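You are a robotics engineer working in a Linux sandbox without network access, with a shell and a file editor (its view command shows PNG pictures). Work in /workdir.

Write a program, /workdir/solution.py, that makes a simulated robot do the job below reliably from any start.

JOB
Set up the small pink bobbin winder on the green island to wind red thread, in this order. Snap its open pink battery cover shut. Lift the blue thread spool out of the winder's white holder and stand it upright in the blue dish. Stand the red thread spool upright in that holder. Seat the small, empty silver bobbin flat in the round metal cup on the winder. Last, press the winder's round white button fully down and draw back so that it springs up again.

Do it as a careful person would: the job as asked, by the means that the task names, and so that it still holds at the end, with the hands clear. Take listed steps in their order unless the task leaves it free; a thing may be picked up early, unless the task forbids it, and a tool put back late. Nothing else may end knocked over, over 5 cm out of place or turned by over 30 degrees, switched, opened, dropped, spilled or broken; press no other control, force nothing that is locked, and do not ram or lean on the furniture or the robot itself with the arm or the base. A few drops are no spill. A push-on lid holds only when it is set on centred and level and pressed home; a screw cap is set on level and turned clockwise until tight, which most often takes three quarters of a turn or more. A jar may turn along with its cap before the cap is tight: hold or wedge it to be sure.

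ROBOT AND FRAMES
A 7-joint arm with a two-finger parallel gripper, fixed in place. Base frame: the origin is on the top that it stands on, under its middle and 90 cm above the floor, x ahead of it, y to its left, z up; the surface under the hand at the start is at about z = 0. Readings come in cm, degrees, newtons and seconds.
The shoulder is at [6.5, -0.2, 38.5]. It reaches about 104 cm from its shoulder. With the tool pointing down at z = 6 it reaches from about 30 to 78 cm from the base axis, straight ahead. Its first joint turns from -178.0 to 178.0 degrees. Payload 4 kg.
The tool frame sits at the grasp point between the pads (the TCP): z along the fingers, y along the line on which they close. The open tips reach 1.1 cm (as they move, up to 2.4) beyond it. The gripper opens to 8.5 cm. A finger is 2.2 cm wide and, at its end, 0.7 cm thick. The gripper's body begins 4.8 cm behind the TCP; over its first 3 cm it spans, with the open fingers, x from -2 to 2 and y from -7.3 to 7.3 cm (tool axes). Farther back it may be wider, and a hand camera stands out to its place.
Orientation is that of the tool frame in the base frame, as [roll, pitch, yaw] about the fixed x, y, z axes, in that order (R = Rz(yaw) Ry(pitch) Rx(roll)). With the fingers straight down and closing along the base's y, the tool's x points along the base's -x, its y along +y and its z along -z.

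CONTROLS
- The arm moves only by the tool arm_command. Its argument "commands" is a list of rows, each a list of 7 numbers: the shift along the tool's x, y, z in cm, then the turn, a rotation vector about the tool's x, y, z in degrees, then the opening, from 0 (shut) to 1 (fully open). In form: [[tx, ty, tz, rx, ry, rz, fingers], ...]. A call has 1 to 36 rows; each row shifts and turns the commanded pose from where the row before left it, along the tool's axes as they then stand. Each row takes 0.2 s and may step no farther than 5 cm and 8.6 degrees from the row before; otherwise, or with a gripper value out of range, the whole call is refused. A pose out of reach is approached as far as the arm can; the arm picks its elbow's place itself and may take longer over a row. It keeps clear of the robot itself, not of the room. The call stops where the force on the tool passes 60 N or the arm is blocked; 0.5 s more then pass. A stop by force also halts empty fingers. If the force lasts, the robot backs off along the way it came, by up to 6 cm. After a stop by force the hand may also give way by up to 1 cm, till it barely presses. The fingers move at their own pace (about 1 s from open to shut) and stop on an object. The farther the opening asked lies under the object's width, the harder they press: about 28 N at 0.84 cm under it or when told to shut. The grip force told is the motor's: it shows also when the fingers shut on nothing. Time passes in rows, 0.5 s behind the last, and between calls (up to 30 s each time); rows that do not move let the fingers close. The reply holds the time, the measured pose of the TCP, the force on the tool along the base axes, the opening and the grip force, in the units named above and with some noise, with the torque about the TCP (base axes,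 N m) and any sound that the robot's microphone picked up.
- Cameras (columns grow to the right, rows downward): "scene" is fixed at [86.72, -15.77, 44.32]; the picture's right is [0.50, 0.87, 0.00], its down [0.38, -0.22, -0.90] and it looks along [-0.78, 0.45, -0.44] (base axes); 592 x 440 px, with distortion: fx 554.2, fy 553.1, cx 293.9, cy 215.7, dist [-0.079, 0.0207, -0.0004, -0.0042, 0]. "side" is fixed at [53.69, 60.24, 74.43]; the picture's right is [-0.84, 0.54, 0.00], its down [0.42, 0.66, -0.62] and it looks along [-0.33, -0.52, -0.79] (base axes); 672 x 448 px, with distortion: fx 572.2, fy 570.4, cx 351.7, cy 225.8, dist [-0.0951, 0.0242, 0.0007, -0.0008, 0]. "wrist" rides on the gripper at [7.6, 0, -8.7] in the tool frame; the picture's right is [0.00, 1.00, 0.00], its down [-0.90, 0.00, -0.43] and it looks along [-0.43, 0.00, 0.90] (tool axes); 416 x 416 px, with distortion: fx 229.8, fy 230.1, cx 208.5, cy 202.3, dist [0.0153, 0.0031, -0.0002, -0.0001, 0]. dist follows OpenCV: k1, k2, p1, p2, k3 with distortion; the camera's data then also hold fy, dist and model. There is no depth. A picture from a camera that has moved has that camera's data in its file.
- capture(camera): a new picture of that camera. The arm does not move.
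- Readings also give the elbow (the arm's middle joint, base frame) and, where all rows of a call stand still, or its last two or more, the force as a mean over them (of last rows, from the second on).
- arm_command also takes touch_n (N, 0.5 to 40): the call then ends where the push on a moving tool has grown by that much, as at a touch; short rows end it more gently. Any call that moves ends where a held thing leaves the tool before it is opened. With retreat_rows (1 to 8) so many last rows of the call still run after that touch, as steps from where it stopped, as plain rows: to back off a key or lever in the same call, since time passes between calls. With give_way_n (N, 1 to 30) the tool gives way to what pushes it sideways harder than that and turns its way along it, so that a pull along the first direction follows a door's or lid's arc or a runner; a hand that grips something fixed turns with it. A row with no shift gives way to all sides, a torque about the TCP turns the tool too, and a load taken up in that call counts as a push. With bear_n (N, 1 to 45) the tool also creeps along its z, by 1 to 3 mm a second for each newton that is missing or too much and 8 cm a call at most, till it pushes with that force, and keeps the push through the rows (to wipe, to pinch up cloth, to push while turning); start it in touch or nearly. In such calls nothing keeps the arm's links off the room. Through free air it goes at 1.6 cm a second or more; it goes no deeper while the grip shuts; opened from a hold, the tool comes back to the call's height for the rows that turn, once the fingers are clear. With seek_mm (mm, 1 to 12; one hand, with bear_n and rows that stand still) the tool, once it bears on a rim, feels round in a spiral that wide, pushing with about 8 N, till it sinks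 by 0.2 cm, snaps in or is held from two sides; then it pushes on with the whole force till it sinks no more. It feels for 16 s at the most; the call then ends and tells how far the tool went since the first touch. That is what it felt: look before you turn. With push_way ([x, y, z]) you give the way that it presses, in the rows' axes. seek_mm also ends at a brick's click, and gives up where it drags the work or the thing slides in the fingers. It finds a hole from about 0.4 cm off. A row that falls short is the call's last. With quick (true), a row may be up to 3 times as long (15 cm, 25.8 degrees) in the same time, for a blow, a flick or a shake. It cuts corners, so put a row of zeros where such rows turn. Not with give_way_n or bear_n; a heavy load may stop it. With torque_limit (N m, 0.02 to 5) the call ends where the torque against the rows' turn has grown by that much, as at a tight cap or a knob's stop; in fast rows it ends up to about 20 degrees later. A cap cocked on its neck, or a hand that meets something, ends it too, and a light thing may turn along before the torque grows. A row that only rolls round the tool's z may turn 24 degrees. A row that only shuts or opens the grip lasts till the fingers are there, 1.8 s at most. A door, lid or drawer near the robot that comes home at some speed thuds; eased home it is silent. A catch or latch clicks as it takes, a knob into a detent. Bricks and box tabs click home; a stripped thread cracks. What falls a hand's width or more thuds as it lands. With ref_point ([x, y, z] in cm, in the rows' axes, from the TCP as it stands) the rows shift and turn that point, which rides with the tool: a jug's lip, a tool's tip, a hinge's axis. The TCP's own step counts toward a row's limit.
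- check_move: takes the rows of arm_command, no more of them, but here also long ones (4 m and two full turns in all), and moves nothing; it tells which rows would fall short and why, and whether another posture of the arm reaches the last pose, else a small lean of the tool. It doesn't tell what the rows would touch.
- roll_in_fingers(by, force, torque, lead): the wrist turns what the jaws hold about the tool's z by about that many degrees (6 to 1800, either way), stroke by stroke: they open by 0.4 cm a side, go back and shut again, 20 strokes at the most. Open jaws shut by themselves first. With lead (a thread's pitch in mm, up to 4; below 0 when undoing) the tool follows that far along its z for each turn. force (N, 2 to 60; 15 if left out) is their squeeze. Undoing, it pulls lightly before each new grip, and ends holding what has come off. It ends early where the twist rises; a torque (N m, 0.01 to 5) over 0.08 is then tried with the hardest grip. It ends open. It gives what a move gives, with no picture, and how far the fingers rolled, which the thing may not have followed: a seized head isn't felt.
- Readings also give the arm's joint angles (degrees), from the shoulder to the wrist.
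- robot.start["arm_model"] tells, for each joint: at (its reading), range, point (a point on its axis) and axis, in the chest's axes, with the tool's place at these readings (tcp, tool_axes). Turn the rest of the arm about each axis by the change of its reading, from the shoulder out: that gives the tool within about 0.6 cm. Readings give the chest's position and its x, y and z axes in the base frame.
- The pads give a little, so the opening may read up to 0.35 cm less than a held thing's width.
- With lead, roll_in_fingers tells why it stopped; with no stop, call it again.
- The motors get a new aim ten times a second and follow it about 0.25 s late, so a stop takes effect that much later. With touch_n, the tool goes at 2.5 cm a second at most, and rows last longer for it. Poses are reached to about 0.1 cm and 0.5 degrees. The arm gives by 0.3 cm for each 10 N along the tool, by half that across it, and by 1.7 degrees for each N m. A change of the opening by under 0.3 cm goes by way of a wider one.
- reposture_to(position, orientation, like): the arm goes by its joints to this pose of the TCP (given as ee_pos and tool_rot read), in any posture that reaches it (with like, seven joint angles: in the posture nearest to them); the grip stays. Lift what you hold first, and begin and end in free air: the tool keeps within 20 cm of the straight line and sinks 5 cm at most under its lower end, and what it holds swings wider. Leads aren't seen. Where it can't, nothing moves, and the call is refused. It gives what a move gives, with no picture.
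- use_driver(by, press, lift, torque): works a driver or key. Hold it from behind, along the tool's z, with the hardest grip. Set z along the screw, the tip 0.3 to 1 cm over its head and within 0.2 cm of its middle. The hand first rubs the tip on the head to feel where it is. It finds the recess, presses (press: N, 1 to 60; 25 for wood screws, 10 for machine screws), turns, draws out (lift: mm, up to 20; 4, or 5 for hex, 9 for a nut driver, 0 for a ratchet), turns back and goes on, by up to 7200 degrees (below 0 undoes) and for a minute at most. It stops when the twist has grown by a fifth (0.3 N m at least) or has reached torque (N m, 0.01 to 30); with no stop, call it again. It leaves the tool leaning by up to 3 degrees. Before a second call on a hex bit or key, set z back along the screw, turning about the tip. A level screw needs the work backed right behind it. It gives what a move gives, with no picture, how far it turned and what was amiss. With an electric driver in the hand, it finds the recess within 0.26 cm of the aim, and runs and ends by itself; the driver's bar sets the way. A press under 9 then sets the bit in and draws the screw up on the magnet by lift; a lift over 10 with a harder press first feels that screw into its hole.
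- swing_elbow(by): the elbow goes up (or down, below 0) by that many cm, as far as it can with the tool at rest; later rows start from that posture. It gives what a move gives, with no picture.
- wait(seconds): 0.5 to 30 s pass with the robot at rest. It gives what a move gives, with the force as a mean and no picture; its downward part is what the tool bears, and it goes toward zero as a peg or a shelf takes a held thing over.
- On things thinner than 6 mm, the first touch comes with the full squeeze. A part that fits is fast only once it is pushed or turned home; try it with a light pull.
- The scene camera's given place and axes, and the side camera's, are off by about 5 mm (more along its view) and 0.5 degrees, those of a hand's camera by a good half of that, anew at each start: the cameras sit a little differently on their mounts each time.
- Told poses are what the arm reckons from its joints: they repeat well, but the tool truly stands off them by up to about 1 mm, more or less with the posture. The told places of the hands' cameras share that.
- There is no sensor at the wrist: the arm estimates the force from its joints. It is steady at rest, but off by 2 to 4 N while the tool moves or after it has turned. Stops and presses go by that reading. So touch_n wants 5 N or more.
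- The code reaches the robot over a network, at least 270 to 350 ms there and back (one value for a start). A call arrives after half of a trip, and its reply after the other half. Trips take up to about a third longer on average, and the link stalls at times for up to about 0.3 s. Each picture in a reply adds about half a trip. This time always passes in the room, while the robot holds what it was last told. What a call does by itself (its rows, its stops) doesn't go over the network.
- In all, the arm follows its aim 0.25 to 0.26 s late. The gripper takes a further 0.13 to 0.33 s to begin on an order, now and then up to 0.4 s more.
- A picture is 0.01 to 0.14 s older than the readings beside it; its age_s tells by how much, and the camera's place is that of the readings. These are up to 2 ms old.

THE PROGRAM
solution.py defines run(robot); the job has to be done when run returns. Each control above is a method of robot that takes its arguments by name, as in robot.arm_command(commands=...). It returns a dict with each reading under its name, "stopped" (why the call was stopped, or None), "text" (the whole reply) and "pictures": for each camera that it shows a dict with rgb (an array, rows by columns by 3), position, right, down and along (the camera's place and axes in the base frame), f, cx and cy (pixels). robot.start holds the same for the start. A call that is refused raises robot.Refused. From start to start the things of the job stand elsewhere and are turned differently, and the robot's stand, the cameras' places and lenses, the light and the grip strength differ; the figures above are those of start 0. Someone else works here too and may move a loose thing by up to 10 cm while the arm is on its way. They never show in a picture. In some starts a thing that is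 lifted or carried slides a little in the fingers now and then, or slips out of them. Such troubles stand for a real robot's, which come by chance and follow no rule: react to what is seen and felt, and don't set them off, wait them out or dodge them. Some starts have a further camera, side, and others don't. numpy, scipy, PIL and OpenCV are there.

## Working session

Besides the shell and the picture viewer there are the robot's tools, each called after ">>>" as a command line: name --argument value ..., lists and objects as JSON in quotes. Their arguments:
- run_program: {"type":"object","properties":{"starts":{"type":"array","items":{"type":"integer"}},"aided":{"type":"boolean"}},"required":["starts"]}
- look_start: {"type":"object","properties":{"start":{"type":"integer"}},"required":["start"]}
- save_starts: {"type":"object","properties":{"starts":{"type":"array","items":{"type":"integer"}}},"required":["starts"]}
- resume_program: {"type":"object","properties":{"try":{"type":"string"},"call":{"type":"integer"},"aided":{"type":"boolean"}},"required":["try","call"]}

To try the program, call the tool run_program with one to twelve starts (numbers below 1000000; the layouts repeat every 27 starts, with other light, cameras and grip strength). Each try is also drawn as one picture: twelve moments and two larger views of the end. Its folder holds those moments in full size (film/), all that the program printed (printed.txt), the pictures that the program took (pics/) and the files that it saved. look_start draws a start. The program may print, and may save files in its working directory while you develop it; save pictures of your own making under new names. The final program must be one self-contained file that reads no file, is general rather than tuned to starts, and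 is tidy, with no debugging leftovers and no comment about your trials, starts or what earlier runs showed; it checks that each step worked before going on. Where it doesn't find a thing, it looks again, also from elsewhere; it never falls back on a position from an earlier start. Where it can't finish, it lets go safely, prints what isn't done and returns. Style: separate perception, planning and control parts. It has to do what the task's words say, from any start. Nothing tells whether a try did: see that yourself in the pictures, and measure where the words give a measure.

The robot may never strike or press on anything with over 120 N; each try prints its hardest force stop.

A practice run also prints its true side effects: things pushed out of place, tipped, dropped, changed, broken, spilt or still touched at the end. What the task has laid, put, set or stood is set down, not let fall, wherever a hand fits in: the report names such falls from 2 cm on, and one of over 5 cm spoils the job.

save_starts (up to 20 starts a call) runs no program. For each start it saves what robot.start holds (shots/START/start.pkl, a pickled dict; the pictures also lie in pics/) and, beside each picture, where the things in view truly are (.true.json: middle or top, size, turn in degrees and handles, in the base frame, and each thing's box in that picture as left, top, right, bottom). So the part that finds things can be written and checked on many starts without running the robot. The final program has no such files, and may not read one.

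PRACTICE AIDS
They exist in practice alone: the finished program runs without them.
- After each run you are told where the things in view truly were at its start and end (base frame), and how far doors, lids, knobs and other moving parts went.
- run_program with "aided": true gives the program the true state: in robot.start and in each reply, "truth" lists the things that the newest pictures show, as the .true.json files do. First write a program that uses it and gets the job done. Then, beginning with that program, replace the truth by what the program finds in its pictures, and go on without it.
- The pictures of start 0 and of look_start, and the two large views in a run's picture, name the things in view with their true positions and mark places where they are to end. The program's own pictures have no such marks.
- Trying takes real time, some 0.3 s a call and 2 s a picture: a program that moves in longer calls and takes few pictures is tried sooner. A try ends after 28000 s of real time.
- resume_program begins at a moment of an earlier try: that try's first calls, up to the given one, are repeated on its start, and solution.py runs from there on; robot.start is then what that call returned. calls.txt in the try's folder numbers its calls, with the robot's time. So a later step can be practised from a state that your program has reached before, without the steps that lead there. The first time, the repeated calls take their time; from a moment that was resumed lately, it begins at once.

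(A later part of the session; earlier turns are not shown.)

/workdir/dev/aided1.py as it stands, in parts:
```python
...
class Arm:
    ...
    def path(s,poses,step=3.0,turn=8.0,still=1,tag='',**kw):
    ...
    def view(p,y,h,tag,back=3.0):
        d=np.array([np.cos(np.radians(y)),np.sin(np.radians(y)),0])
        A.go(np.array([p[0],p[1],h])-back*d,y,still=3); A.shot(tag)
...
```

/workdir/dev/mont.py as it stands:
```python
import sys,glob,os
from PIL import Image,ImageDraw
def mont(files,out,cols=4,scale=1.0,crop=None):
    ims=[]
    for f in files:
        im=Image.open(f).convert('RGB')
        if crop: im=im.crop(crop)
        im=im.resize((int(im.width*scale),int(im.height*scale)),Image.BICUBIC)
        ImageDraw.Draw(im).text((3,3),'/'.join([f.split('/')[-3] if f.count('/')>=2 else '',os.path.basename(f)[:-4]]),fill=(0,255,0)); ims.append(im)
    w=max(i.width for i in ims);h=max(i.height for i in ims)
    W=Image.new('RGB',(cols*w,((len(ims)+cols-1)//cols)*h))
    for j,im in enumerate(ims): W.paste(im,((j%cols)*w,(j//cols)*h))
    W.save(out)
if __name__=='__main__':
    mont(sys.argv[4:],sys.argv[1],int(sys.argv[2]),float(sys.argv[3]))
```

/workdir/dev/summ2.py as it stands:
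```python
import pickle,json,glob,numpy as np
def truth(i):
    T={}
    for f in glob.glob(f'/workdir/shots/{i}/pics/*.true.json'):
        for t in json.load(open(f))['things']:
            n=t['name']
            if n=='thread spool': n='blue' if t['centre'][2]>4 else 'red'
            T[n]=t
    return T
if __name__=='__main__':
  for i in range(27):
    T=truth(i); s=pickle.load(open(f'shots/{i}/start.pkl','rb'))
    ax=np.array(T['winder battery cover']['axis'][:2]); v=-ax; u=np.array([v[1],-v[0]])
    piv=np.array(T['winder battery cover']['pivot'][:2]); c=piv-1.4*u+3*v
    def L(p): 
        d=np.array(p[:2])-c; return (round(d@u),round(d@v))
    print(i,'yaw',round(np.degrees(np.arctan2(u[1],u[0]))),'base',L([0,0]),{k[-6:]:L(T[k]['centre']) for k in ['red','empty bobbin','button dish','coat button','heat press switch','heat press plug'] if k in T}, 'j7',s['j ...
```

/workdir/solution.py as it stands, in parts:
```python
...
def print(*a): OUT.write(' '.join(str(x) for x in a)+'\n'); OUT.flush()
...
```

View /workdir/start0/pics/000_scene.png

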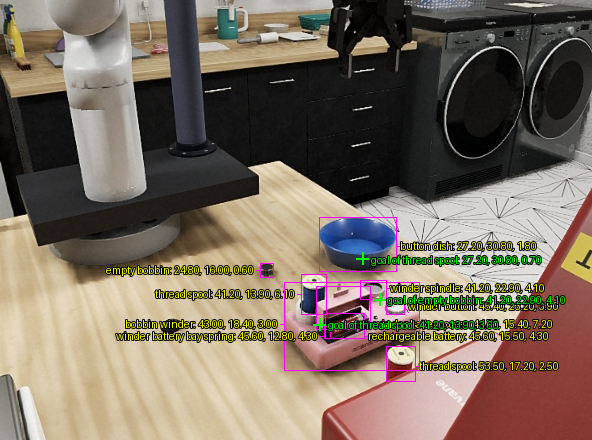

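View /workdir/start0/pics/000_side.png

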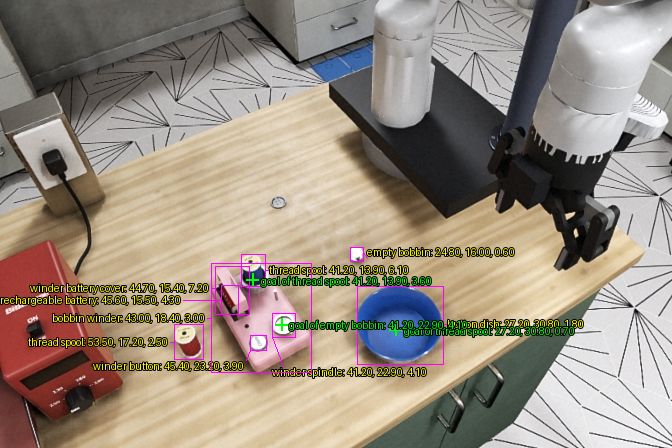

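```bash
cd /workdir; ls runs/005_start5/pics | head -40; python3 dev/mont.py dev/a.png 4 0.85 $(ls runs/005_start5/pics/*wrist*.png | head -17 | tail -16); python3 dev/mont.py dev/b.png 4 0.85 $(ls runs/005_start5/pics/*wrist*.png | tail -16); python3 dev/summ2.py
```

```text
000_scene.json
000_scene.png
000_side.json
000_side.png
000_wrist.json
000_wrist.png
002_wrist.json
002_wrist.png
005_wrist.json
005_wrist.png
008_wrist.json
008_wrist.png
010_wrist.json
010_wrist.png
024_wrist.json
024_wrist.png
026_wrist.json
026_wrist.png
030_wrist.json
030_wrist.png
033_wrist.json
033_wrist.png
036_wrist.json
036_wrist.png
038_wrist.json
038_wrist.png
041_wrist.json
041_wrist.png
044_wrist.json
044_wrist.png
049_wrist.json
049_wrist.png
052_wrist.json
052_wrist.png
055_wrist.json
055_wrist.png
059_wrist.json
059_wrist.png
062_wrist.json
062_wrist.png
0 yaw 0 base (-43, -18) {'red': (10, -1), 'bobbin': (-18, -2), 'n dish': (-16, 12)} j7 66.4 101.3
1 yaw 0 base (-43, 0) {'red': (10, -28), 'bobbin': (-5, 19), 'n dish': (7, 25), 'switch': (26, 4), 's plug': (16, -26)} j7 20.0 -147.8
2 yaw 0 base (-43, 4) {'red': (-9, 8), 'bobbin': (4, 14), 'n dish': (-4, 26), 'switch': (26, 12)} j7 43.3 127.9
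3 yaw 0 base (-38, -4) {'red': (2, -19), 'bobbin': (14, 5), 'n dish': (-4, 16), 'switch': (30, 0)} j7 -17.0 144.3
4 yaw 0 base (-43, -3) {'red': (15, -1), 'bobbin': (16, 12), 'n dish': (10, 24), 'switch': (26, 6), 's plug': (16, -24)} j7 51.4 -145.9
5 yaw -45 base (-43, -8) {'red': (-10, -9), 'bobbin': (-15, 26), 'n dish': (5, 18)} j7 -16.0 138.5
6 yaw 0 base (-43, 0) {'red': (-19, -22), 'bobbin': (-12, 13), 'n dish': (10, 21), 'button': (-13, -19), 'switch': (26, 4), 's plug': (16, -26)} j7 3.4 -141.1
7 yaw 45 base (-43, 20) {'red': (-25, -21), 'bobbin': (11, 30), 'n dish': (-9, 24), 'switch': (26, 9), 's plug': (17, -21)} j7 40.0 138.0
8 yaw 0 base (-31, -14) {'red': (9, -20), 'bobbin': (-11, 17), 'n dish': (20, 0)} j7 56.8 116.8
9 yaw 45 base (-43, 5) {'red': (-25, -21), 'bobbin': (-15, 18), 'n dish': (7, 16)} j7 83.0 88.5
10 yaw -90 base (-43, -14) {'red': (-12, -4), 'bobbin': (-20, 1), 'n dish': (7, 16), 'button': (-13, -19), 'switch': (26, -5), 's plug': (16, -35)} j7 -71.6 -97.6
11 yaw 0 base (-35, -9) {'red': (2, -16), 'bobbin': (-9, 9), 'n dish': (-2, 19), 'switch': (29, 0)} j7 13.9 138.8
12 yaw 0 base (-43, 2) {'red': (12, -17), 'bobbin': (-7, 11), 'n dish': (5, 18), 'switch': (26, 11)} j7 41.1 129.4
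13 yaw 0 base (-48, -4) {'red': (-11, -34), 'bobbin': (-17, 18), 'n dish': (2, 21), 'button': (-13, -19), 'switch': (21, 0), 's plug': (12, -30)} j7 -12.7 -138.4
14 yaw 0 base (-43, 1) {'red': (-11, 1), 'bobbin': (-28, 29), 'n dish': (-7, 21), 'switch': (26, 10), 's plug': (16, -20)} j7 16.2 -144.5
15 yaw 0 base (-33, -14) {'red': (12, -10), 'bobbin': (-23, 23), 'n dish': (22, 1), 'switch': (36, 0), 's plug': (27, -30)} j7 51.2 -145.3
16 yaw 0 base (-43, 6) {'red': (-12, -2), 'bobbin': (-5, 16), 'n dish': (7, 28), 'switch': (26, 10), 's plug': (16, -20)} j7 15.2 -147.0
17 yaw -45 base (-38, 13) {'red': (-1, -13), 'bobbin': (-19, -6), 'n dish': (1, 25), 'button': (-13, -19), 'switch': (26, 17), 's plug': (17, -13)} j7 -55.6 -71.8
18 yaw 45 base (-43, 30) {'red': (11, -13), 'bobbin': (14, 23), 'n dish': (-8, 30), 'switch': (26, 19)} j7 53.5 130.3
19 yaw 0 base (-31, -9) {'red': (14, -21), 'bobbin': (-3, 21), 'n dish': (16, -3), 'switch': (38, 0), 's plug': (29, -30)} j7 45.3 -140.5
20 yaw 45 base (-43, -1) {'red': (-8, -31), 'bobbin': (-17, 6), 'n dish': (24, 25), 'button': (-13, -19), 'switch': (26, 3), 's plug': (17, -27)} j7 41.7 160.1
21 yaw 0 base (-43, 1) {'red': (13, -20), 'bobbin': (6, 14), 'n dish': (-13, 27), 'switch': (26, 4), 's plug': (16, -25)} j7 37.7 -132.4
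22 yaw -90 base (-38, -7) {'red': (-9, -7), 'bobbin': (-25, 28), 'n dish': (4, 19), 'switch': (26, 7), 's plug': (16, -23)} j7 -77.3 -101.4
23 yaw 0 base (-43, 8) {'red': (6, -11), 'bobbin': (-13, 19), 'n dish': (9, 16), 'switch': (26, 17), 's plug': (16, -13)} j7 -4.7 143.7
24 yaw -90 base (-48, -9) {'red': (-22, -5), 'bobbin': (-18, 7), 'n dish': (9, 20), 'switch': (20, 0)} j7 -66.8 -109.0
25 yaw -45 base (-43, 2) {'red': (-14, -4), 'bobbin': (-16, 1), 'n dish': (-7, 27), 'button': (-13, -19), 's plug': (17, -24)} j7 -69.8 -58.1
26 yaw 0 base (-49, 11) {'red': (-24, -9), 'bobbin': (11, 24), 'n dish': (-9, 20), 'switch': (20, 0), 's plug': (11, -30)} j7 10.6 -142.1
```

View /workdir/dev/a.png

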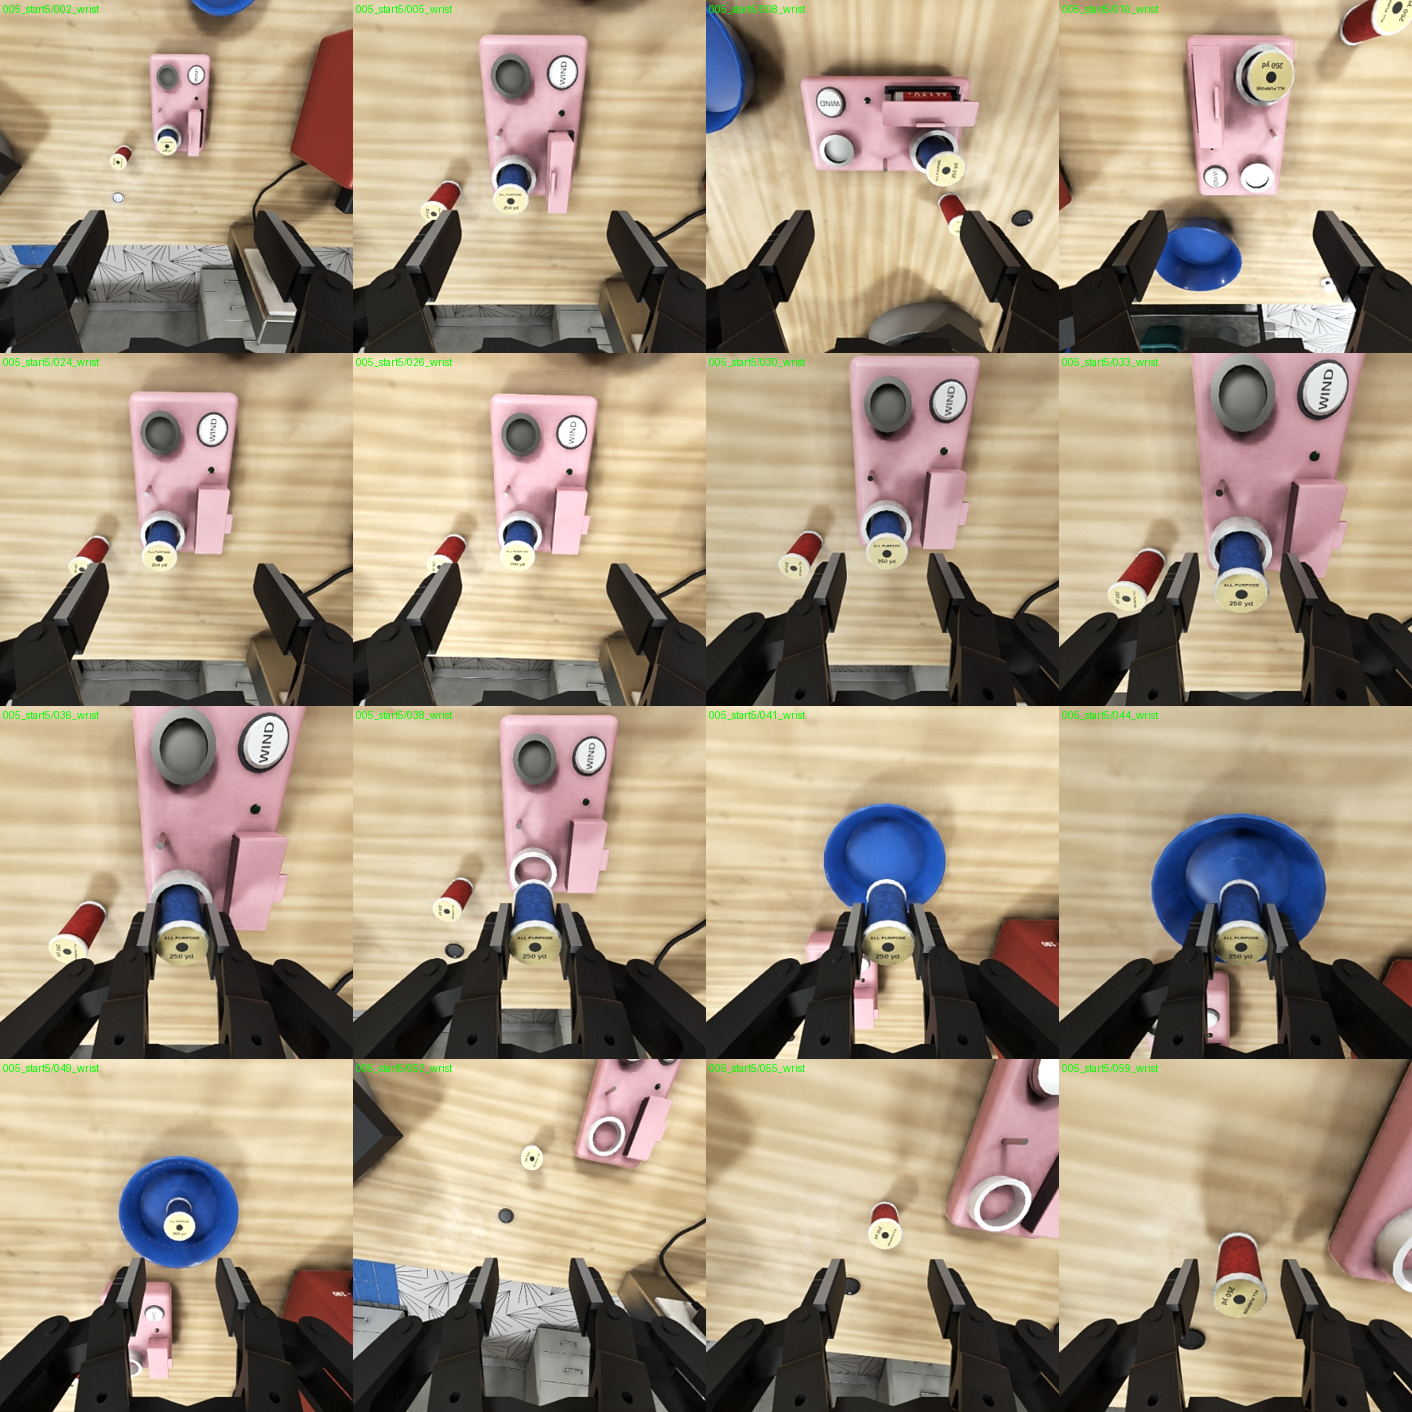

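View /workdir/dev/b.png

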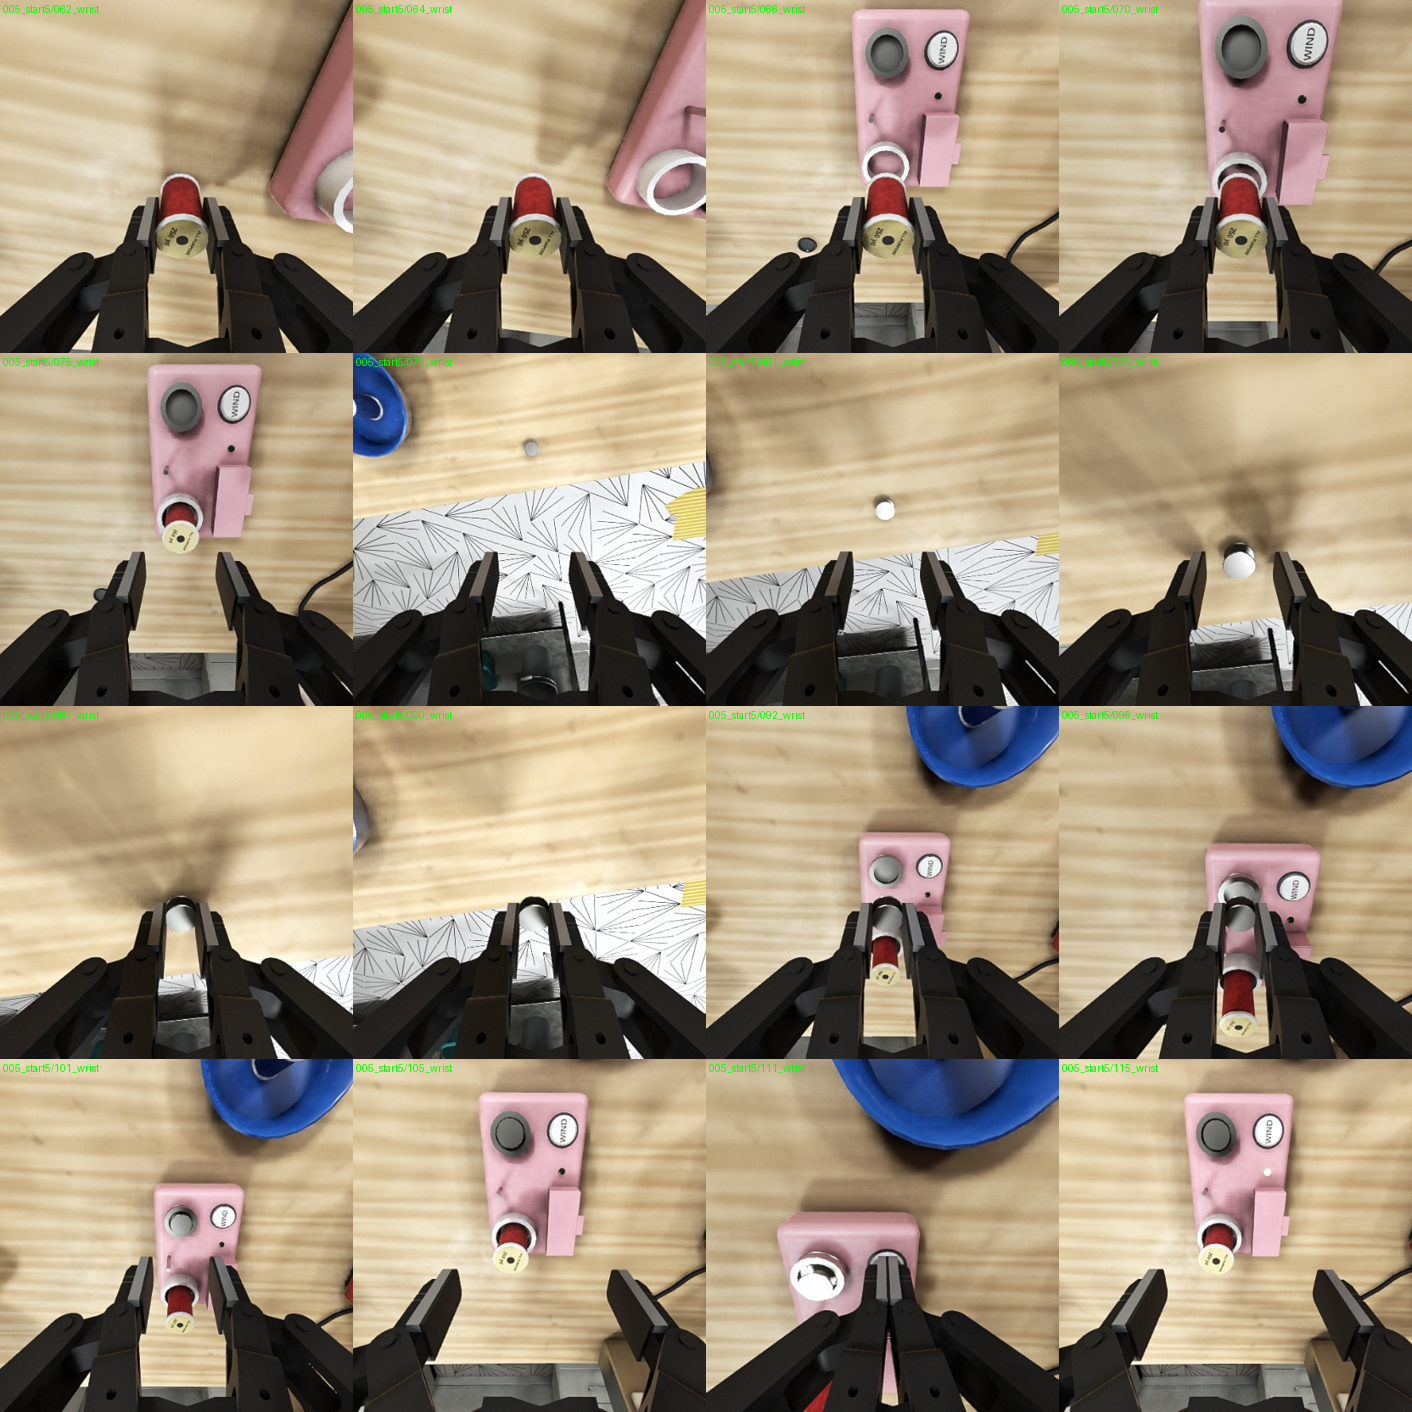

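```bash
cd /workdir; cat > dev/z1.py <<'E'
import pickle,numpy as np,cv2
from PIL import Image
def crop(run,i,box,s):
    L=pickle.load(open(f'runs/{run}/log.pkl','rb')); im=Image.fromarray(L[i]['pic']['rgb']).crop(box); return im.resize((im.width*s,im.height*s),Image.BICUBIC)
ims=[crop('005_start5',2,(100,70,330,240),3),crop('005_start5',14,(230,0,416,230),3),crop('005_start6',19,(130,0,360,310),2),crop('005_start7',23,(160,190,260,290),4),crop('005_start6',27,(160,160,290,290),4)]
W=Image.new('RGB',(1400,1320)); 
for im,p in zip(ims,[(0,0),(700,0),(0,700),(470,700),(880,700)]): W.paste(im,p)
W.save('dev/a.png')
L=pickle.load(open('runs/005_start5/log.pkl','rb'))
for t in L[0]['truth']: print(t)
E
python3 dev/z1.py; python3 - <<'E'
import sys; sys.path.insert(0,'/workdir/dev')
from summ2 import truth
import collections
c=collections.Counter()
for i in range(27):
    for k in truth(i): c[k]+=1
print(c)
E
```

```text
{'name': 'winder battery cover', 'centre': [35.2, -28.0, 7.2], 'handles': [[35.1, -27.9, 8.3]], 'moves': 'turns', 'axis': [-0.71, -0.71, 0.0], 'pivot': [35.0, -27.8, 5.3], 'now': 90.0, 'shut_open': [0.0, 90.0]}
{'name': 'thread spool', 'centre': [31.7, -26.6, 6.1], 'size': [2.9, 2.8, 5.0], 'yaw': -45.0, 'tilt': 0, 'foot_top_z': [3.6, 8.6]}
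{'name': 'button dish', 'centre': [52.5, -16.0, 1.8], 'size': [12.0, 11.4, 3.6], 'yaw': -150.0, 'tilt': 0, 'foot_top_z': [0.0, 3.6]}
{'name': 'thread spool', 'centre': [22.7, -23.4, 2.5], 'size': [2.9, 2.8, 5.0], 'yaw': -145.0, 'tilt': 0, 'foot_top_z': [0.0, 5.0]}
{'name': 'winder spool holder', 'top': [31.7, -26.6, 3.6], 'size': [3.4, 3.4], 'yaw': 45.0}
{'name': 'empty bobbin', 'centre': [44.1, 4.6, 0.6], 'size': [2.0, 2.0, 1.2], 'yaw': -37.0, 'tilt': 0, 'foot_top_z': [0.0, 1.2]}
{'name': 'inside of the winder spindle', 'top': [38.1, -20.2, 4.1], 'size': [2.4, 2.4], 'yaw': 45.0}
{'name': 'winder button', 'centre': [41.2, -23.0, 3.9], 'handles': [[41.2, -23.0, 4.1]], 'moves': 'slides', 'axis': [0.0, 0.0, -1.0], 'now': -0.0, 'shut_open': [0.0, 0.3]}
{'name': 'rechargeable battery', 'centre': [35.9, -28.6, 4.3], 'size': [5.0, 1.3, 1.3], 'yaw': 45.0, 'tilt': 0, 'foot_top_z': [3.7, 5.0]}
{'name': 'winder spindle', 'centre': [38.1, -20.2, 4.1], 'moves': 'turns', 'axis': [0.0, 0.0, 1.0], 'pivot': [38.1, -20.2, 4.0], 'now': 0.0, 'shut_open': [0.0, 360.0]}
{'name': 'bobbin winder', 'centre': [36.1, -24.7, 3.0], 'size': [15.0, 9.0, 6.0], 'yaw': 45.0, 'tilt': 0, 'foot_top_z': [0.0, 6.0]}
{'name': 'heat press switch', 'centre': [58.4, -38.7, 15.9], 'handles': [[58.6, -38.5, 16.4]], 'moves': 'turns', 'axis': [0.71, -0.71, 0.0], 'pivot': [58.1, -39.0, 15.0], 'now': -0.0, 'shut_open': [0.0, 50.0]}
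{'name': 'heat press plug', 'centre': [30.9, -53.2, 12.7], 'size': [2.8, 4.8, 2.8], 'yaw': 135.0, 'tilt': 90, 'foot_top_z': [10.3, 15.1]}
{'name': 'coat button', 'centre': [13.5, -28.9, 0.2], 'size': [2.8, 2.8, 0.4], 'yaw': -45.0, 'tilt': 0, 'foot_top_z': [0.0, 0.4]}
{'name': 'heat press cord', 'centre': [37.2, -50.6, 2.5], 'corners': [[47.9, -48.3, 3.0], [31.2, -52.7, 5.2], [31.2, -53.1, 9.6], [47.9, -48.3, 3.0]], 'top_z': 10.3}
{'name': 'heat press dial', 'centre': [62.1, -35.0, 5.5], 'handles': [[62.3, -34.8, 5.5]], 'moves': 'turns', 'axis': [-0.71, -0.71, 0.0], 'pivot': [61.3, -35.8, 5.5], 'now': 0.0, 'shut_open': [0.0, 180.0]}
Counter({'winder battery cover': 27, 'blue': 27, 'button dish': 27, 'red': 27, 'winder spool holder': 27, 'empty bobbin': 27, 'inside of the winder spindle': 27, 'winder button': 27, 'winder spindle': 25, 'bobbin winder': 23, 'heat press switch': 22, 'rechargeable battery': 20, 'heat press plug': 17, 'heat press dial': 17, 'heat press cord': 14, 'heat press lid': 14, 'coat button': 6, 'heat press': 5, 'winder battery bay spring': 2})
```

View /workdir/dev/a.png

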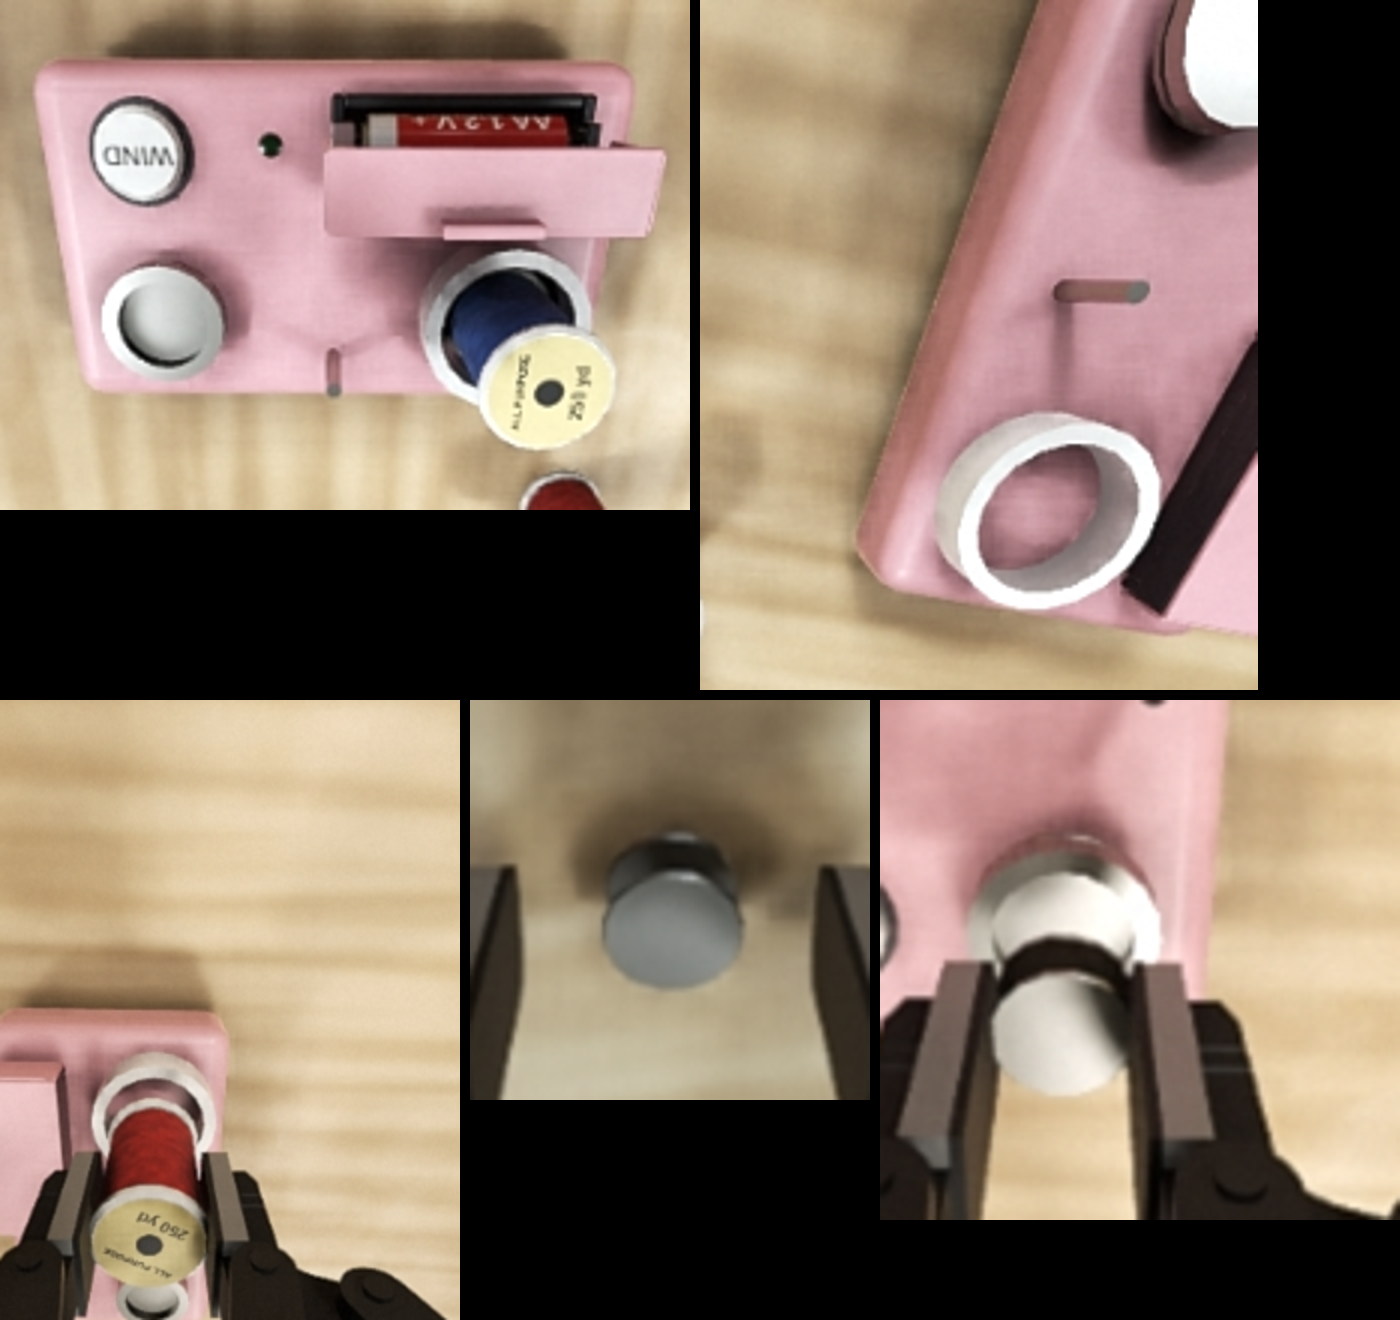

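```bash
mkdir -p /workdir/src; cd /workdir; cat > src/p0_head.py <<'E'
"""Sets up the bobbin winder: cover shut, spools changed, bobbin seated, button pressed.

Lengths are in cm and angles in degrees, in the base frame unless said otherwise.
The file has four parts: the shapes of things, perception, planning and control.
"""
import copy
from collections import namedtuple

import cv2
import numpy as np
from scipy import ndimage
from scipy.spatial.transform import Rotation

UP = np.array([0.0, 0.0, 1.0])


def unit(v):
    return v / (np.linalg.norm(v, axis=-1, keepdims=True) + 1e-9)


def wrap(angle):
    return (angle + 180.0) % 360.0 - 180.0


def heading(yaw):
    return np.array([np.cos(np.radians(yaw)), np.sin(np.radians(yaw)), 0.0])


def bearing(v):
    return float(np.degrees(np.arctan2(v[1], v[0])))


def at_height(point, z):
    return np.array([point[0], point[1], z], float)


def apart(a, b):
    """Distance of two points as seen from above."""
    return float(np.hypot(a[0] - b[0], a[1] - b[1]))


E
cat > dev/core.py <<'E'
exec(open('/workdir/src/p0_head.py').read())
LUMA=np.array([1,1,1.])/3; PINKNESS=np.array([1,-2,1.])/1.5; ANY=np.zeros(3)
def tip_reach(w): return np.sqrt(5.715**2-(w/2-0.6)**2)-3.293
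def box(x,y,z): return np.array([[a,b,c] for a in x for b in y for c in z],float)
def finger_parts(w):
    tip=tip_reach(w); parts=[]
    for s in(-1,1):
        y=w/2
        parts.append(box((-1.15,1.15),(s*(y-0.05),s*(y+0.85)),(tip+0.05,tip-4.0)))
        parts.append(np.vstack([box((-0.9,0.9),(s*(y+.5),s*(y+1.7)),(tip-1.3,)),box((-1.5,1.5),(s*(y-0.1),s*(y+2.2)),(tip-4.0,))]))
        parts.append(np.vstack([box((-1.9,1.9),(s*(y-0.2),s*(y+3.4)),(tip-3.9,)),box((-1.9,1.9),(s*0.6,s*(y/2+5.4)),(-7.5,))]))
    parts.append(box((-3.8,3.0),(-4,4),(-7.0,-8.)))
    return parts
class View:
    def __init__(s,pic,pos=None,rot=None,opening=None):
        s.rgb=np.asarray(pic['rgb'],np.float32)
        s.told=(np.array(pic['position'],float),np.array([pic['right'],pic['down'],pic['along']],float))
        s.pos,s.axes=s.told
        s.K=np.array([[pic['f'],0,pic['cx']],[0,pic.get('fy',pic['f']),pic['cy']],[0,0,1.]]); s.dist=np.array(pic.get('dist',np.zeros(5)),float)
        s.hand=np.zeros(s.rgb.shape[:2],np.uint8)
        if pos is not None:
            for part in finger_parts(opening):
                cv2.fillConvexPoly(s.hand,cv2.convexHull(np.round(s.project(pos+rot.apply(part))).astype(np.int32)),1)
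    def remounted(s,m):
        v=copy.copy(s); p,a=s.told
        v.pos=p+m[:3]@a; v.axes=Rotation.from_rotvec(m[3:],degrees=True).as_matrix()@a; return v
    def project(s,P):
        q=(np.asarray(P,float)-s.pos)@s.axes.T
        z=np.maximum(q[...,2],0.5); x=q[...,0]/z; y=q[...,1]/z
        k1,k2,p1,p2,k3=s.dist; r2=np.minimum(x*x+y*y,2.0); g=1+r2*(k1+r2*(k2+r2*k3))
        return np.stack([s.K[0,0]*(x*g+2*p1*x*y+p2*(r2+2*x*x))+s.K[0,2], s.K[1,1]*(y*g+2*p2*x*y+p1*(r2+2*y*y))+s.K[1,2]],-1)
    def sample(s,img,px,outside=0):
        m=px.reshape(-1,px.shape[-2],2).astype(np.float32)
        return cv2.remap(img,m,None,cv2.INTER_LINEAR,borderValue=outside).reshape(px.shape[:-1]+img.shape[2:])
Edges=namedtuple('Edges','points tangents outward contrast use')
def join(*parts): return Edges(*[np.concatenate(x) for x in zip(*parts)])
def ring(view,centre,axis,radius,contrast,part='all',n=48):
    a=unit(np.cross(axis,[0.6,0.48,0.64])); t=np.linspace(0,2*np.pi,n,endpoint=False)[:,None]
    out=np.cos(t)*a+np.sin(t)*np.cross(axis,a); P=centre+radius*out
    facing=np.sum(out*unit(view.pos-P),1)
    use={'all':np.ones(n,bool),'near':facing>0.03,'far':facing<-0.0}[part]
    return Edges(P,np.cross(axis,out),out,np.tile(contrast,(n,1)),use)
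def flank(view,a,b,radius,side,contrast,n=16):
    """silhouette line of cylinder a-b on given side"""
    d=unit(b-a); to=view.pos-a; to=to-(to@d)*d; D=np.linalg.norm(to); to=to/D
    k=np.cross(d,to); k=k*np.sign(k@side); c=min(radius/D,1); out=c*to+np.sqrt(1-c*c)*k
    P=a+np.linspace(0,1,n)[:,None]*(b-a)+radius*out
    return Edges(P,np.tile(d,(n,1)),np.tile(out,(n,1)),np.tile(contrast,(n,1)),np.ones(n,bool))
def behind(view,P,posts):
    hid=np.zeros(len(P),bool); d=view.pos-P
    for (x,y),r,z0,z1 in posts:
        lo=np.maximum((z0-P[:,2])/d[:,2],0); hi=(z1-P[:,2])/d[:,2]; w=np.array([x,y])-P[:,:2]
        t=np.clip(np.sum(w*d[:,:2],1)/(np.sum(d[:,:2]**2,1)+1e-9),lo,np.maximum(hi,lo))
        hid|=(hi>lo)&(np.linalg.norm(w-t[:,None]*d[:,:2],axis=1)<r)
    return hid
def match(view,E,reach):
    px=view.project(E.points); t=unit(view.project(E.points+0.02*E.tangents)-px); n=t[:,::-1]*[1,-1]
    n*=np.sign(np.sum(n*(view.project(E.points+0.02*E.outward)-px),1))[:,None]
    s=np.arange(-reach-1.5,reach+1.51,0.5); line=px[:,None]+s[:,None]*n[:,None]
    prof=sum(view.sample(view.rgb,line+k*t[:,None]) for k in(-1,0,1))/3
    step=prof[:,:-4]-prof[:,4:]; s=s[2:-2]
    st=np.where(E.contrast.any(1)[:,None],np.einsum('nsc,nc->ns',step,E.contrast),np.linalg.norm(step,axis=2)/1.7)
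    mid=st[:,1:-1]; peak=(mid>=st[:,:-2])&(mid>st[:,2:])
    j=np.argmax(peak*mid*np.exp(-0.5*(s[1:-1]/reach)**2),1)+1; i=np.arange(len(j))
    a,b,c=st[i,j-1],st[i,j],st[i,j+1]; off=s[j]+0.25*(a-c)/np.minimum(a-2*b+c,-1e-6)
    seen=E.use&(view.sample(view.hand,px[:,None]+np.array([-2,0,2.])[:,None]*n[:,None],1).max(1)==0)
    found=seen&peak[i,j-1]&(b>8)
    off=np.where(found,off,0)
    return px+off[:,None]*n,n,np.where(found,np.minimum(b/25,1),0),seen,off
def fit(model,start,sigma,reaches=(5,3,2,2),guess=None):
    start=np.array(start,float); x=start.copy() if guess is None else np.array(guess,float); sigma=np.array(sigma,float)
    for reach in reaches:
        M=[match(v,E,reach) for v,E in model(x)]
        target,n,w,seen,off=[np.concatenate(k) for k in zip(*M)]
        res=lambda x:np.sum(n*(np.concatenate([v.project(E.points) for v,E in model(x)])-target),1)
        r0=res(x); J=np.stack([(res(x+1e-3*e)-r0)/1e-3 for e in np.eye(len(x))],1); dx=np.zeros(len(x))
        for scale in(reach/2,reach/3,reach/4,reach/4,reach/4):
            r=r0+J@dx; k=w/(1+(r/scale)**2)**2*1.0
            dx=dx-np.linalg.solve((J.T*k)@J+np.diag(sigma**-2),J.T@(k*r)+(x+dx-start)/sigma**2)
        x=x+dx
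    r=r0+J@dx
    return x,float(np.sum((w>0)&(np.abs(r)<1))/max(seen.sum(),12)),(r,w,seen)
def draw(view,E,scale=3,box=None,reach=2):
    im=cv2.resize(view.rgb.astype(np.uint8),None,fx=scale,fy=scale,interpolation=cv2.INTER_CUBIC)
    tg,n,w,seen,off=match(view,E,reach); px=view.project(E.points)
    for p,t,k,s in zip(px,tg,w,seen):
        if s:
            cv2.circle(im,tuple(np.round((p+.5)*scale-.5).astype(int).tolist()),1,(0,255,0) if k>0 and np.linalg.norm(p-t)<1 else (255,0,0),-1)
    if box is None:
        q=px[seen] if seen.any() else px; box=(*np.maximum(q.min(0)-10,0).astype(int),*(q.max(0)+10).astype(int))
    return im[box[1]*scale:box[3]*scale,box[0]*scale:box[2]*scale]
def sheet(ims,out,W=1500):
    from PIL import Image
    x=y=h=0; P=[]
    for im in ims:
        if im.size==0: continue
        if x+im.shape[1]>W: x=0;y+=h;h=0
        P.append((im,x,y)); x+=im.shape[1]+2; h=max(h,im.shape[0]+2)
    S=Image.new('RGB',(W,y+h))
    for im,x,y in P: S.paste(Image.fromarray(im),(x,y))
    S.save(out)
import pickle
def load(run):
    L=pickle.load(open(f'/workdir/runs/{run}/log.pkl','rb'))
    for e in L: e['v']=View(e['pic'],np.array(e['pos']),Rotation.from_euler('xyz',e['rot'],degrees=True),e['opening']) if e['cam']=='wrist' else View(e['pic'])
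    return L
def tw(L):
    for e in L:
        for t in e['truth']:
            if t['name']=='bobbin winder': return np.array([*t['centre'][:2],t['yaw']-90])
E
cat > dev/t1.py <<'E'
from core import *
L=load('005_start5'); ims=[]
for i in (1,6,8,23,24,30):
    v=L[i]['v']; im=np.clip(v.rgb*1.6,0,255).astype(np.uint8); c,_=cv2.findContours(v.hand,cv2.RETR_LIST,cv2.CHAIN_APPROX_NONE); cv2.drawContours(im,c,-1,(0,255,0),1); ims.append(cv2.resize(im[190:],None,fx=1.75,fy=1.75))
sheet(ims,'a.png')
for r in (2,5,6,7,10,13): print(tw(load(f'005_start{r}')))
E
cd dev; python3 t1.py
```

```text
[43.  -3.5  0. ]
[ 36.1 -24.7 -45. ]
[43.  -0.3  0. ]
[44.6 16.3 45. ]
[ 14.3 -43.  -90. ]
[47.9  4.   0. ]
```

View /workdir/dev/a.png

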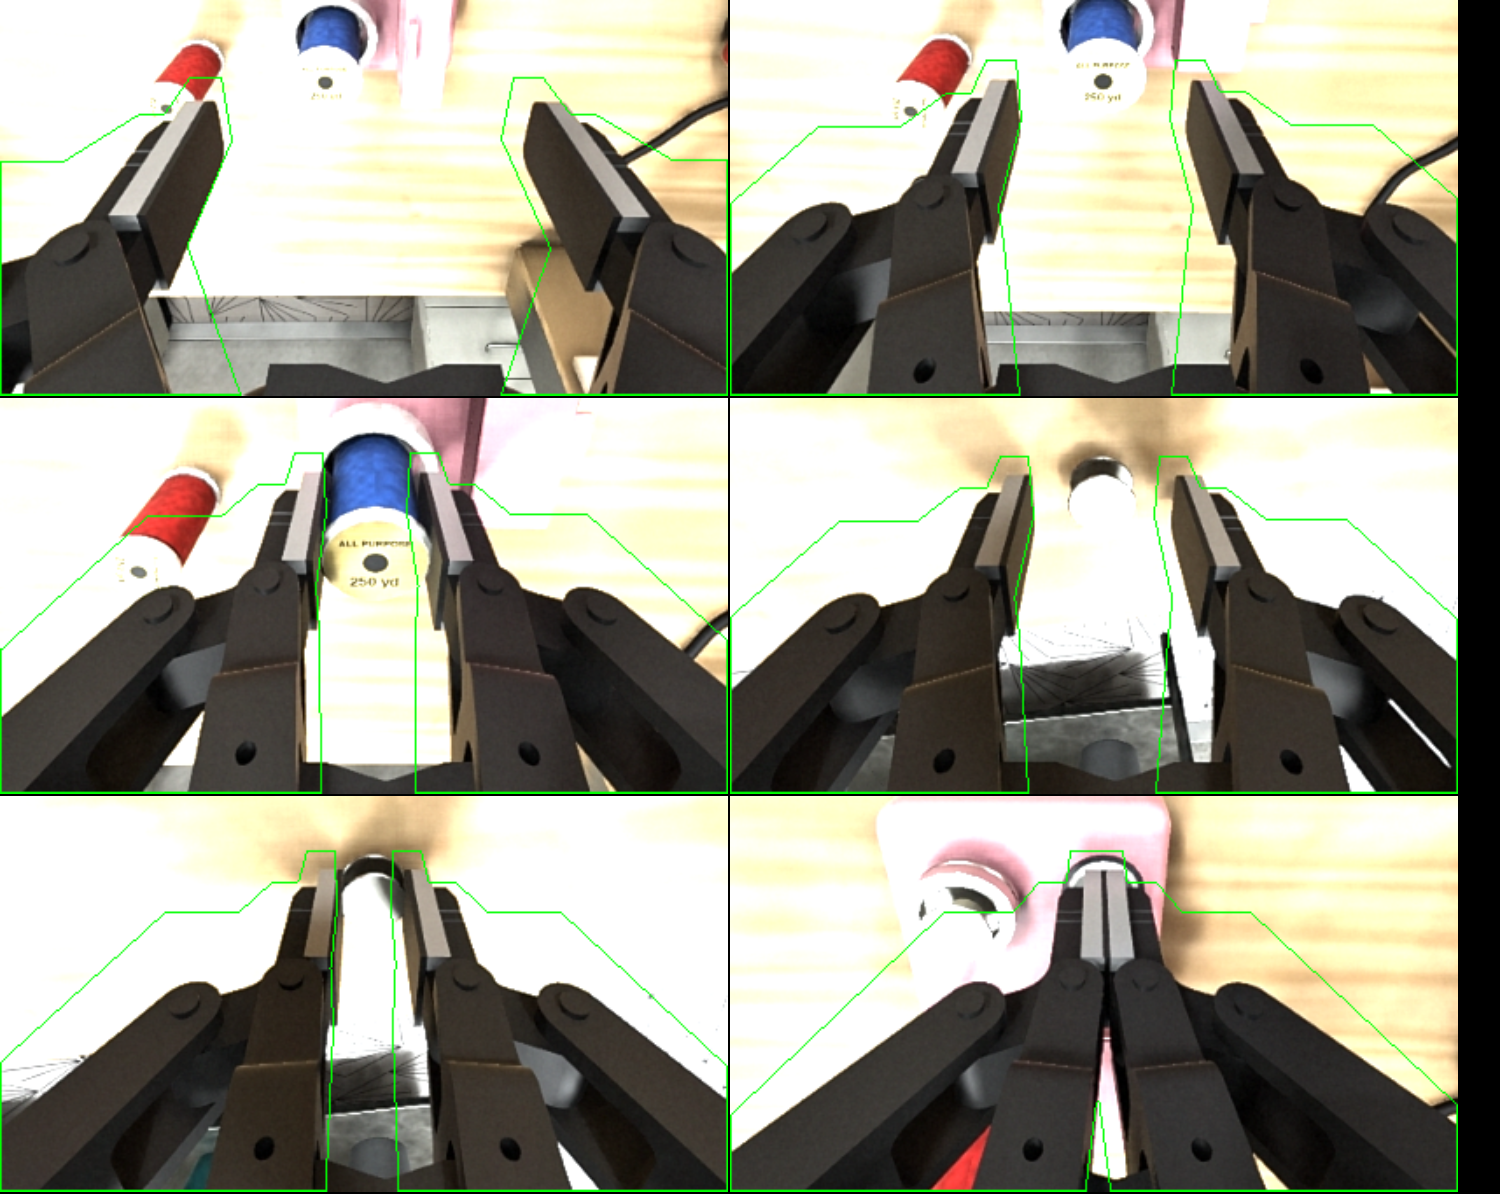

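```bash
cd /workdir/dev; cat > t2.py <<'E'
from core import *
import sys
D0=dict(rho=.7,hr=2.1,hz=5.05,hi=1.7,cr=1.6,cz=4.65,br=1.15,bz=3.7,lu=2.6,lv=1.7,lr=.25,lz=3.7,hu=4.5,hv=7.5,wr=.95)
def winder(view,pose,D,spool=True,names=False):
    u,v=heading(pose[2]),heading(pose[2]+90); c=at_height(pose,0); W=lambda a,b,h:c+a*u+b*v+h*UP
    parts=[]; rho=D['rho']
    for nrm,along,d,l in((u,v,D['hu'],7.5),(-u,v,D['hu'],7.5),(v,u,D['hv'],4.5),(-v,u,D['hv'],4.5)):
        mid=c+(d-rho)*nrm; z=rho if (view.pos-mid)@nrm>rho else 3.6-rho
        parts.append(flank(view,mid+z*UP-(l-1)*along,mid+z*UP+(l-1)*along,rho,nrm,PINKNESS,n=int(l*3)))
    parts+= [ring(view,W(-1.8,-4.5,D['hz']),UP,D['hr'],-PINKNESS,'far'),ring(view,W(-1.8,-4.5,3.6),UP,D['hr'],-PINKNESS,'near'),
      ring(view,W(-1.8,4.5,D['cz']),UP,D['cr'],-PINKNESS),
      ring(view,W(2.4,4.8,D['bz']),UP,D['br'],-LUMA,'far',n=32),ring(view,W(2.4,4.8,3.6),UP,D['br'],-LUMA,'near',n=32),ring(view,W(2.4,4.8,4.1),UP,D['wr'],LUMA,'far',n=32),
      ring(view,W(D['lu'],D['lv'],D['lz']),UP,D['lr'],-LUMA,n=10)]
    r=ring(view,W(-1.8,-4.5,D['hz']),UP,D['hi'],-LUMA,'far'); parts.append(r)
    E=join(*parts)
    posts=[(W(-1.8,-4.5,0)[:2],1.6,3.6,8.7)] if spool else []
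    posts+=[(W(2.4,4.8,0)[:2],D['wr']+.1,3.9,4.05)]
    hid=behind(view,E.points,posts); n0=sum(len(p.use) for p in parts[:9]); hid[n0:n0+32]=False
    E=E._replace(use=E.use&~hid)
    if names: return E,np.concatenate([[i]*len(p.use) for i,p in enumerate(parts)])
    return E
if __name__=='__main__':
  keys=list(D0); out=[]; ims=[]
  for r in (2,5,6,7,10,13):
    L=load(f'005_start{r}'); w=tw(L); I=[0,1,2,3,4,6,10,14,18,26]
    def model(x):
        D=dict(zip(keys,x[9:])); return [(v,winder(v,x[:3],D,spool=i not in(10,14,18))) for i in I for v in [L[i]['v'].remounted(x[3:9])]]
    x,s,(res,wt,seen)=fit(model,[*w,0,0,0,0,0,0,*D0.values()],[.3,.3,.5,.3,.3,.3,.4,.4,.4]+[.2]*len(keys),(8,6,4,3,2,2))
    print(r,(x[:3]-w).round(2),x[3:9].round(2),round(s,2),np.median(np.abs(res[wt>0])).round(2)); out.append(x[9:])
    if r==5: ims=[draw(v,E) for v,E in model(x)]
  for k,m,s in zip(keys,np.mean(out,0),np.std(out,0)): print(k,round(m,3),round(s,3),end=' | ')
  sheet(ims[:9],'a.png')
E
python3 t2.py
```

```text
2 [ 0.19 -0.04 -0.23] [ 0.17 -0.01  0.04  0.03 -0.06 -0.39] 0.86 0.24
5 [ 0.02  0.06 -0.02] [-0.33 -0.28  0.87  0.32 -0.34  0.19] 0.89 0.19
6 [-0.05 -0.04 -0.21] [0.28 0.09 0.18 0.01 0.37 0.33] 0.87 0.23
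7 [ 0.02  0.01 -0.17] [-0.09 -0.3  -0.21  0.34 -0.35  0.06] 0.85 0.24
10 [ 0.03 -0.09 -0.21] [ 0.03  0.5   0.47  0.18 -0.2   0.02] 0.86 0.26
13 [ 0.03 -0.01  0.08] [-0.03 -0.19  0.22  0.05 -0.43 -0.21] 0.89 0.21
rho 0.717 0.026 | hr 2.136 0.006 | hz 5.076 0.039 | hi 1.698 0.006 | cr 1.589 0.003 | cz 4.607 0.029 | br 1.282 0.005 | bz 3.896 0.034 | lu 2.597 0.004 | lv 1.597 0.007 | lr 0.26 0.011 | lz 3.645 0.045 | hu 4.485 0.007 | hv 7.482 0.007 | wr 1.052 0.01 | 
```

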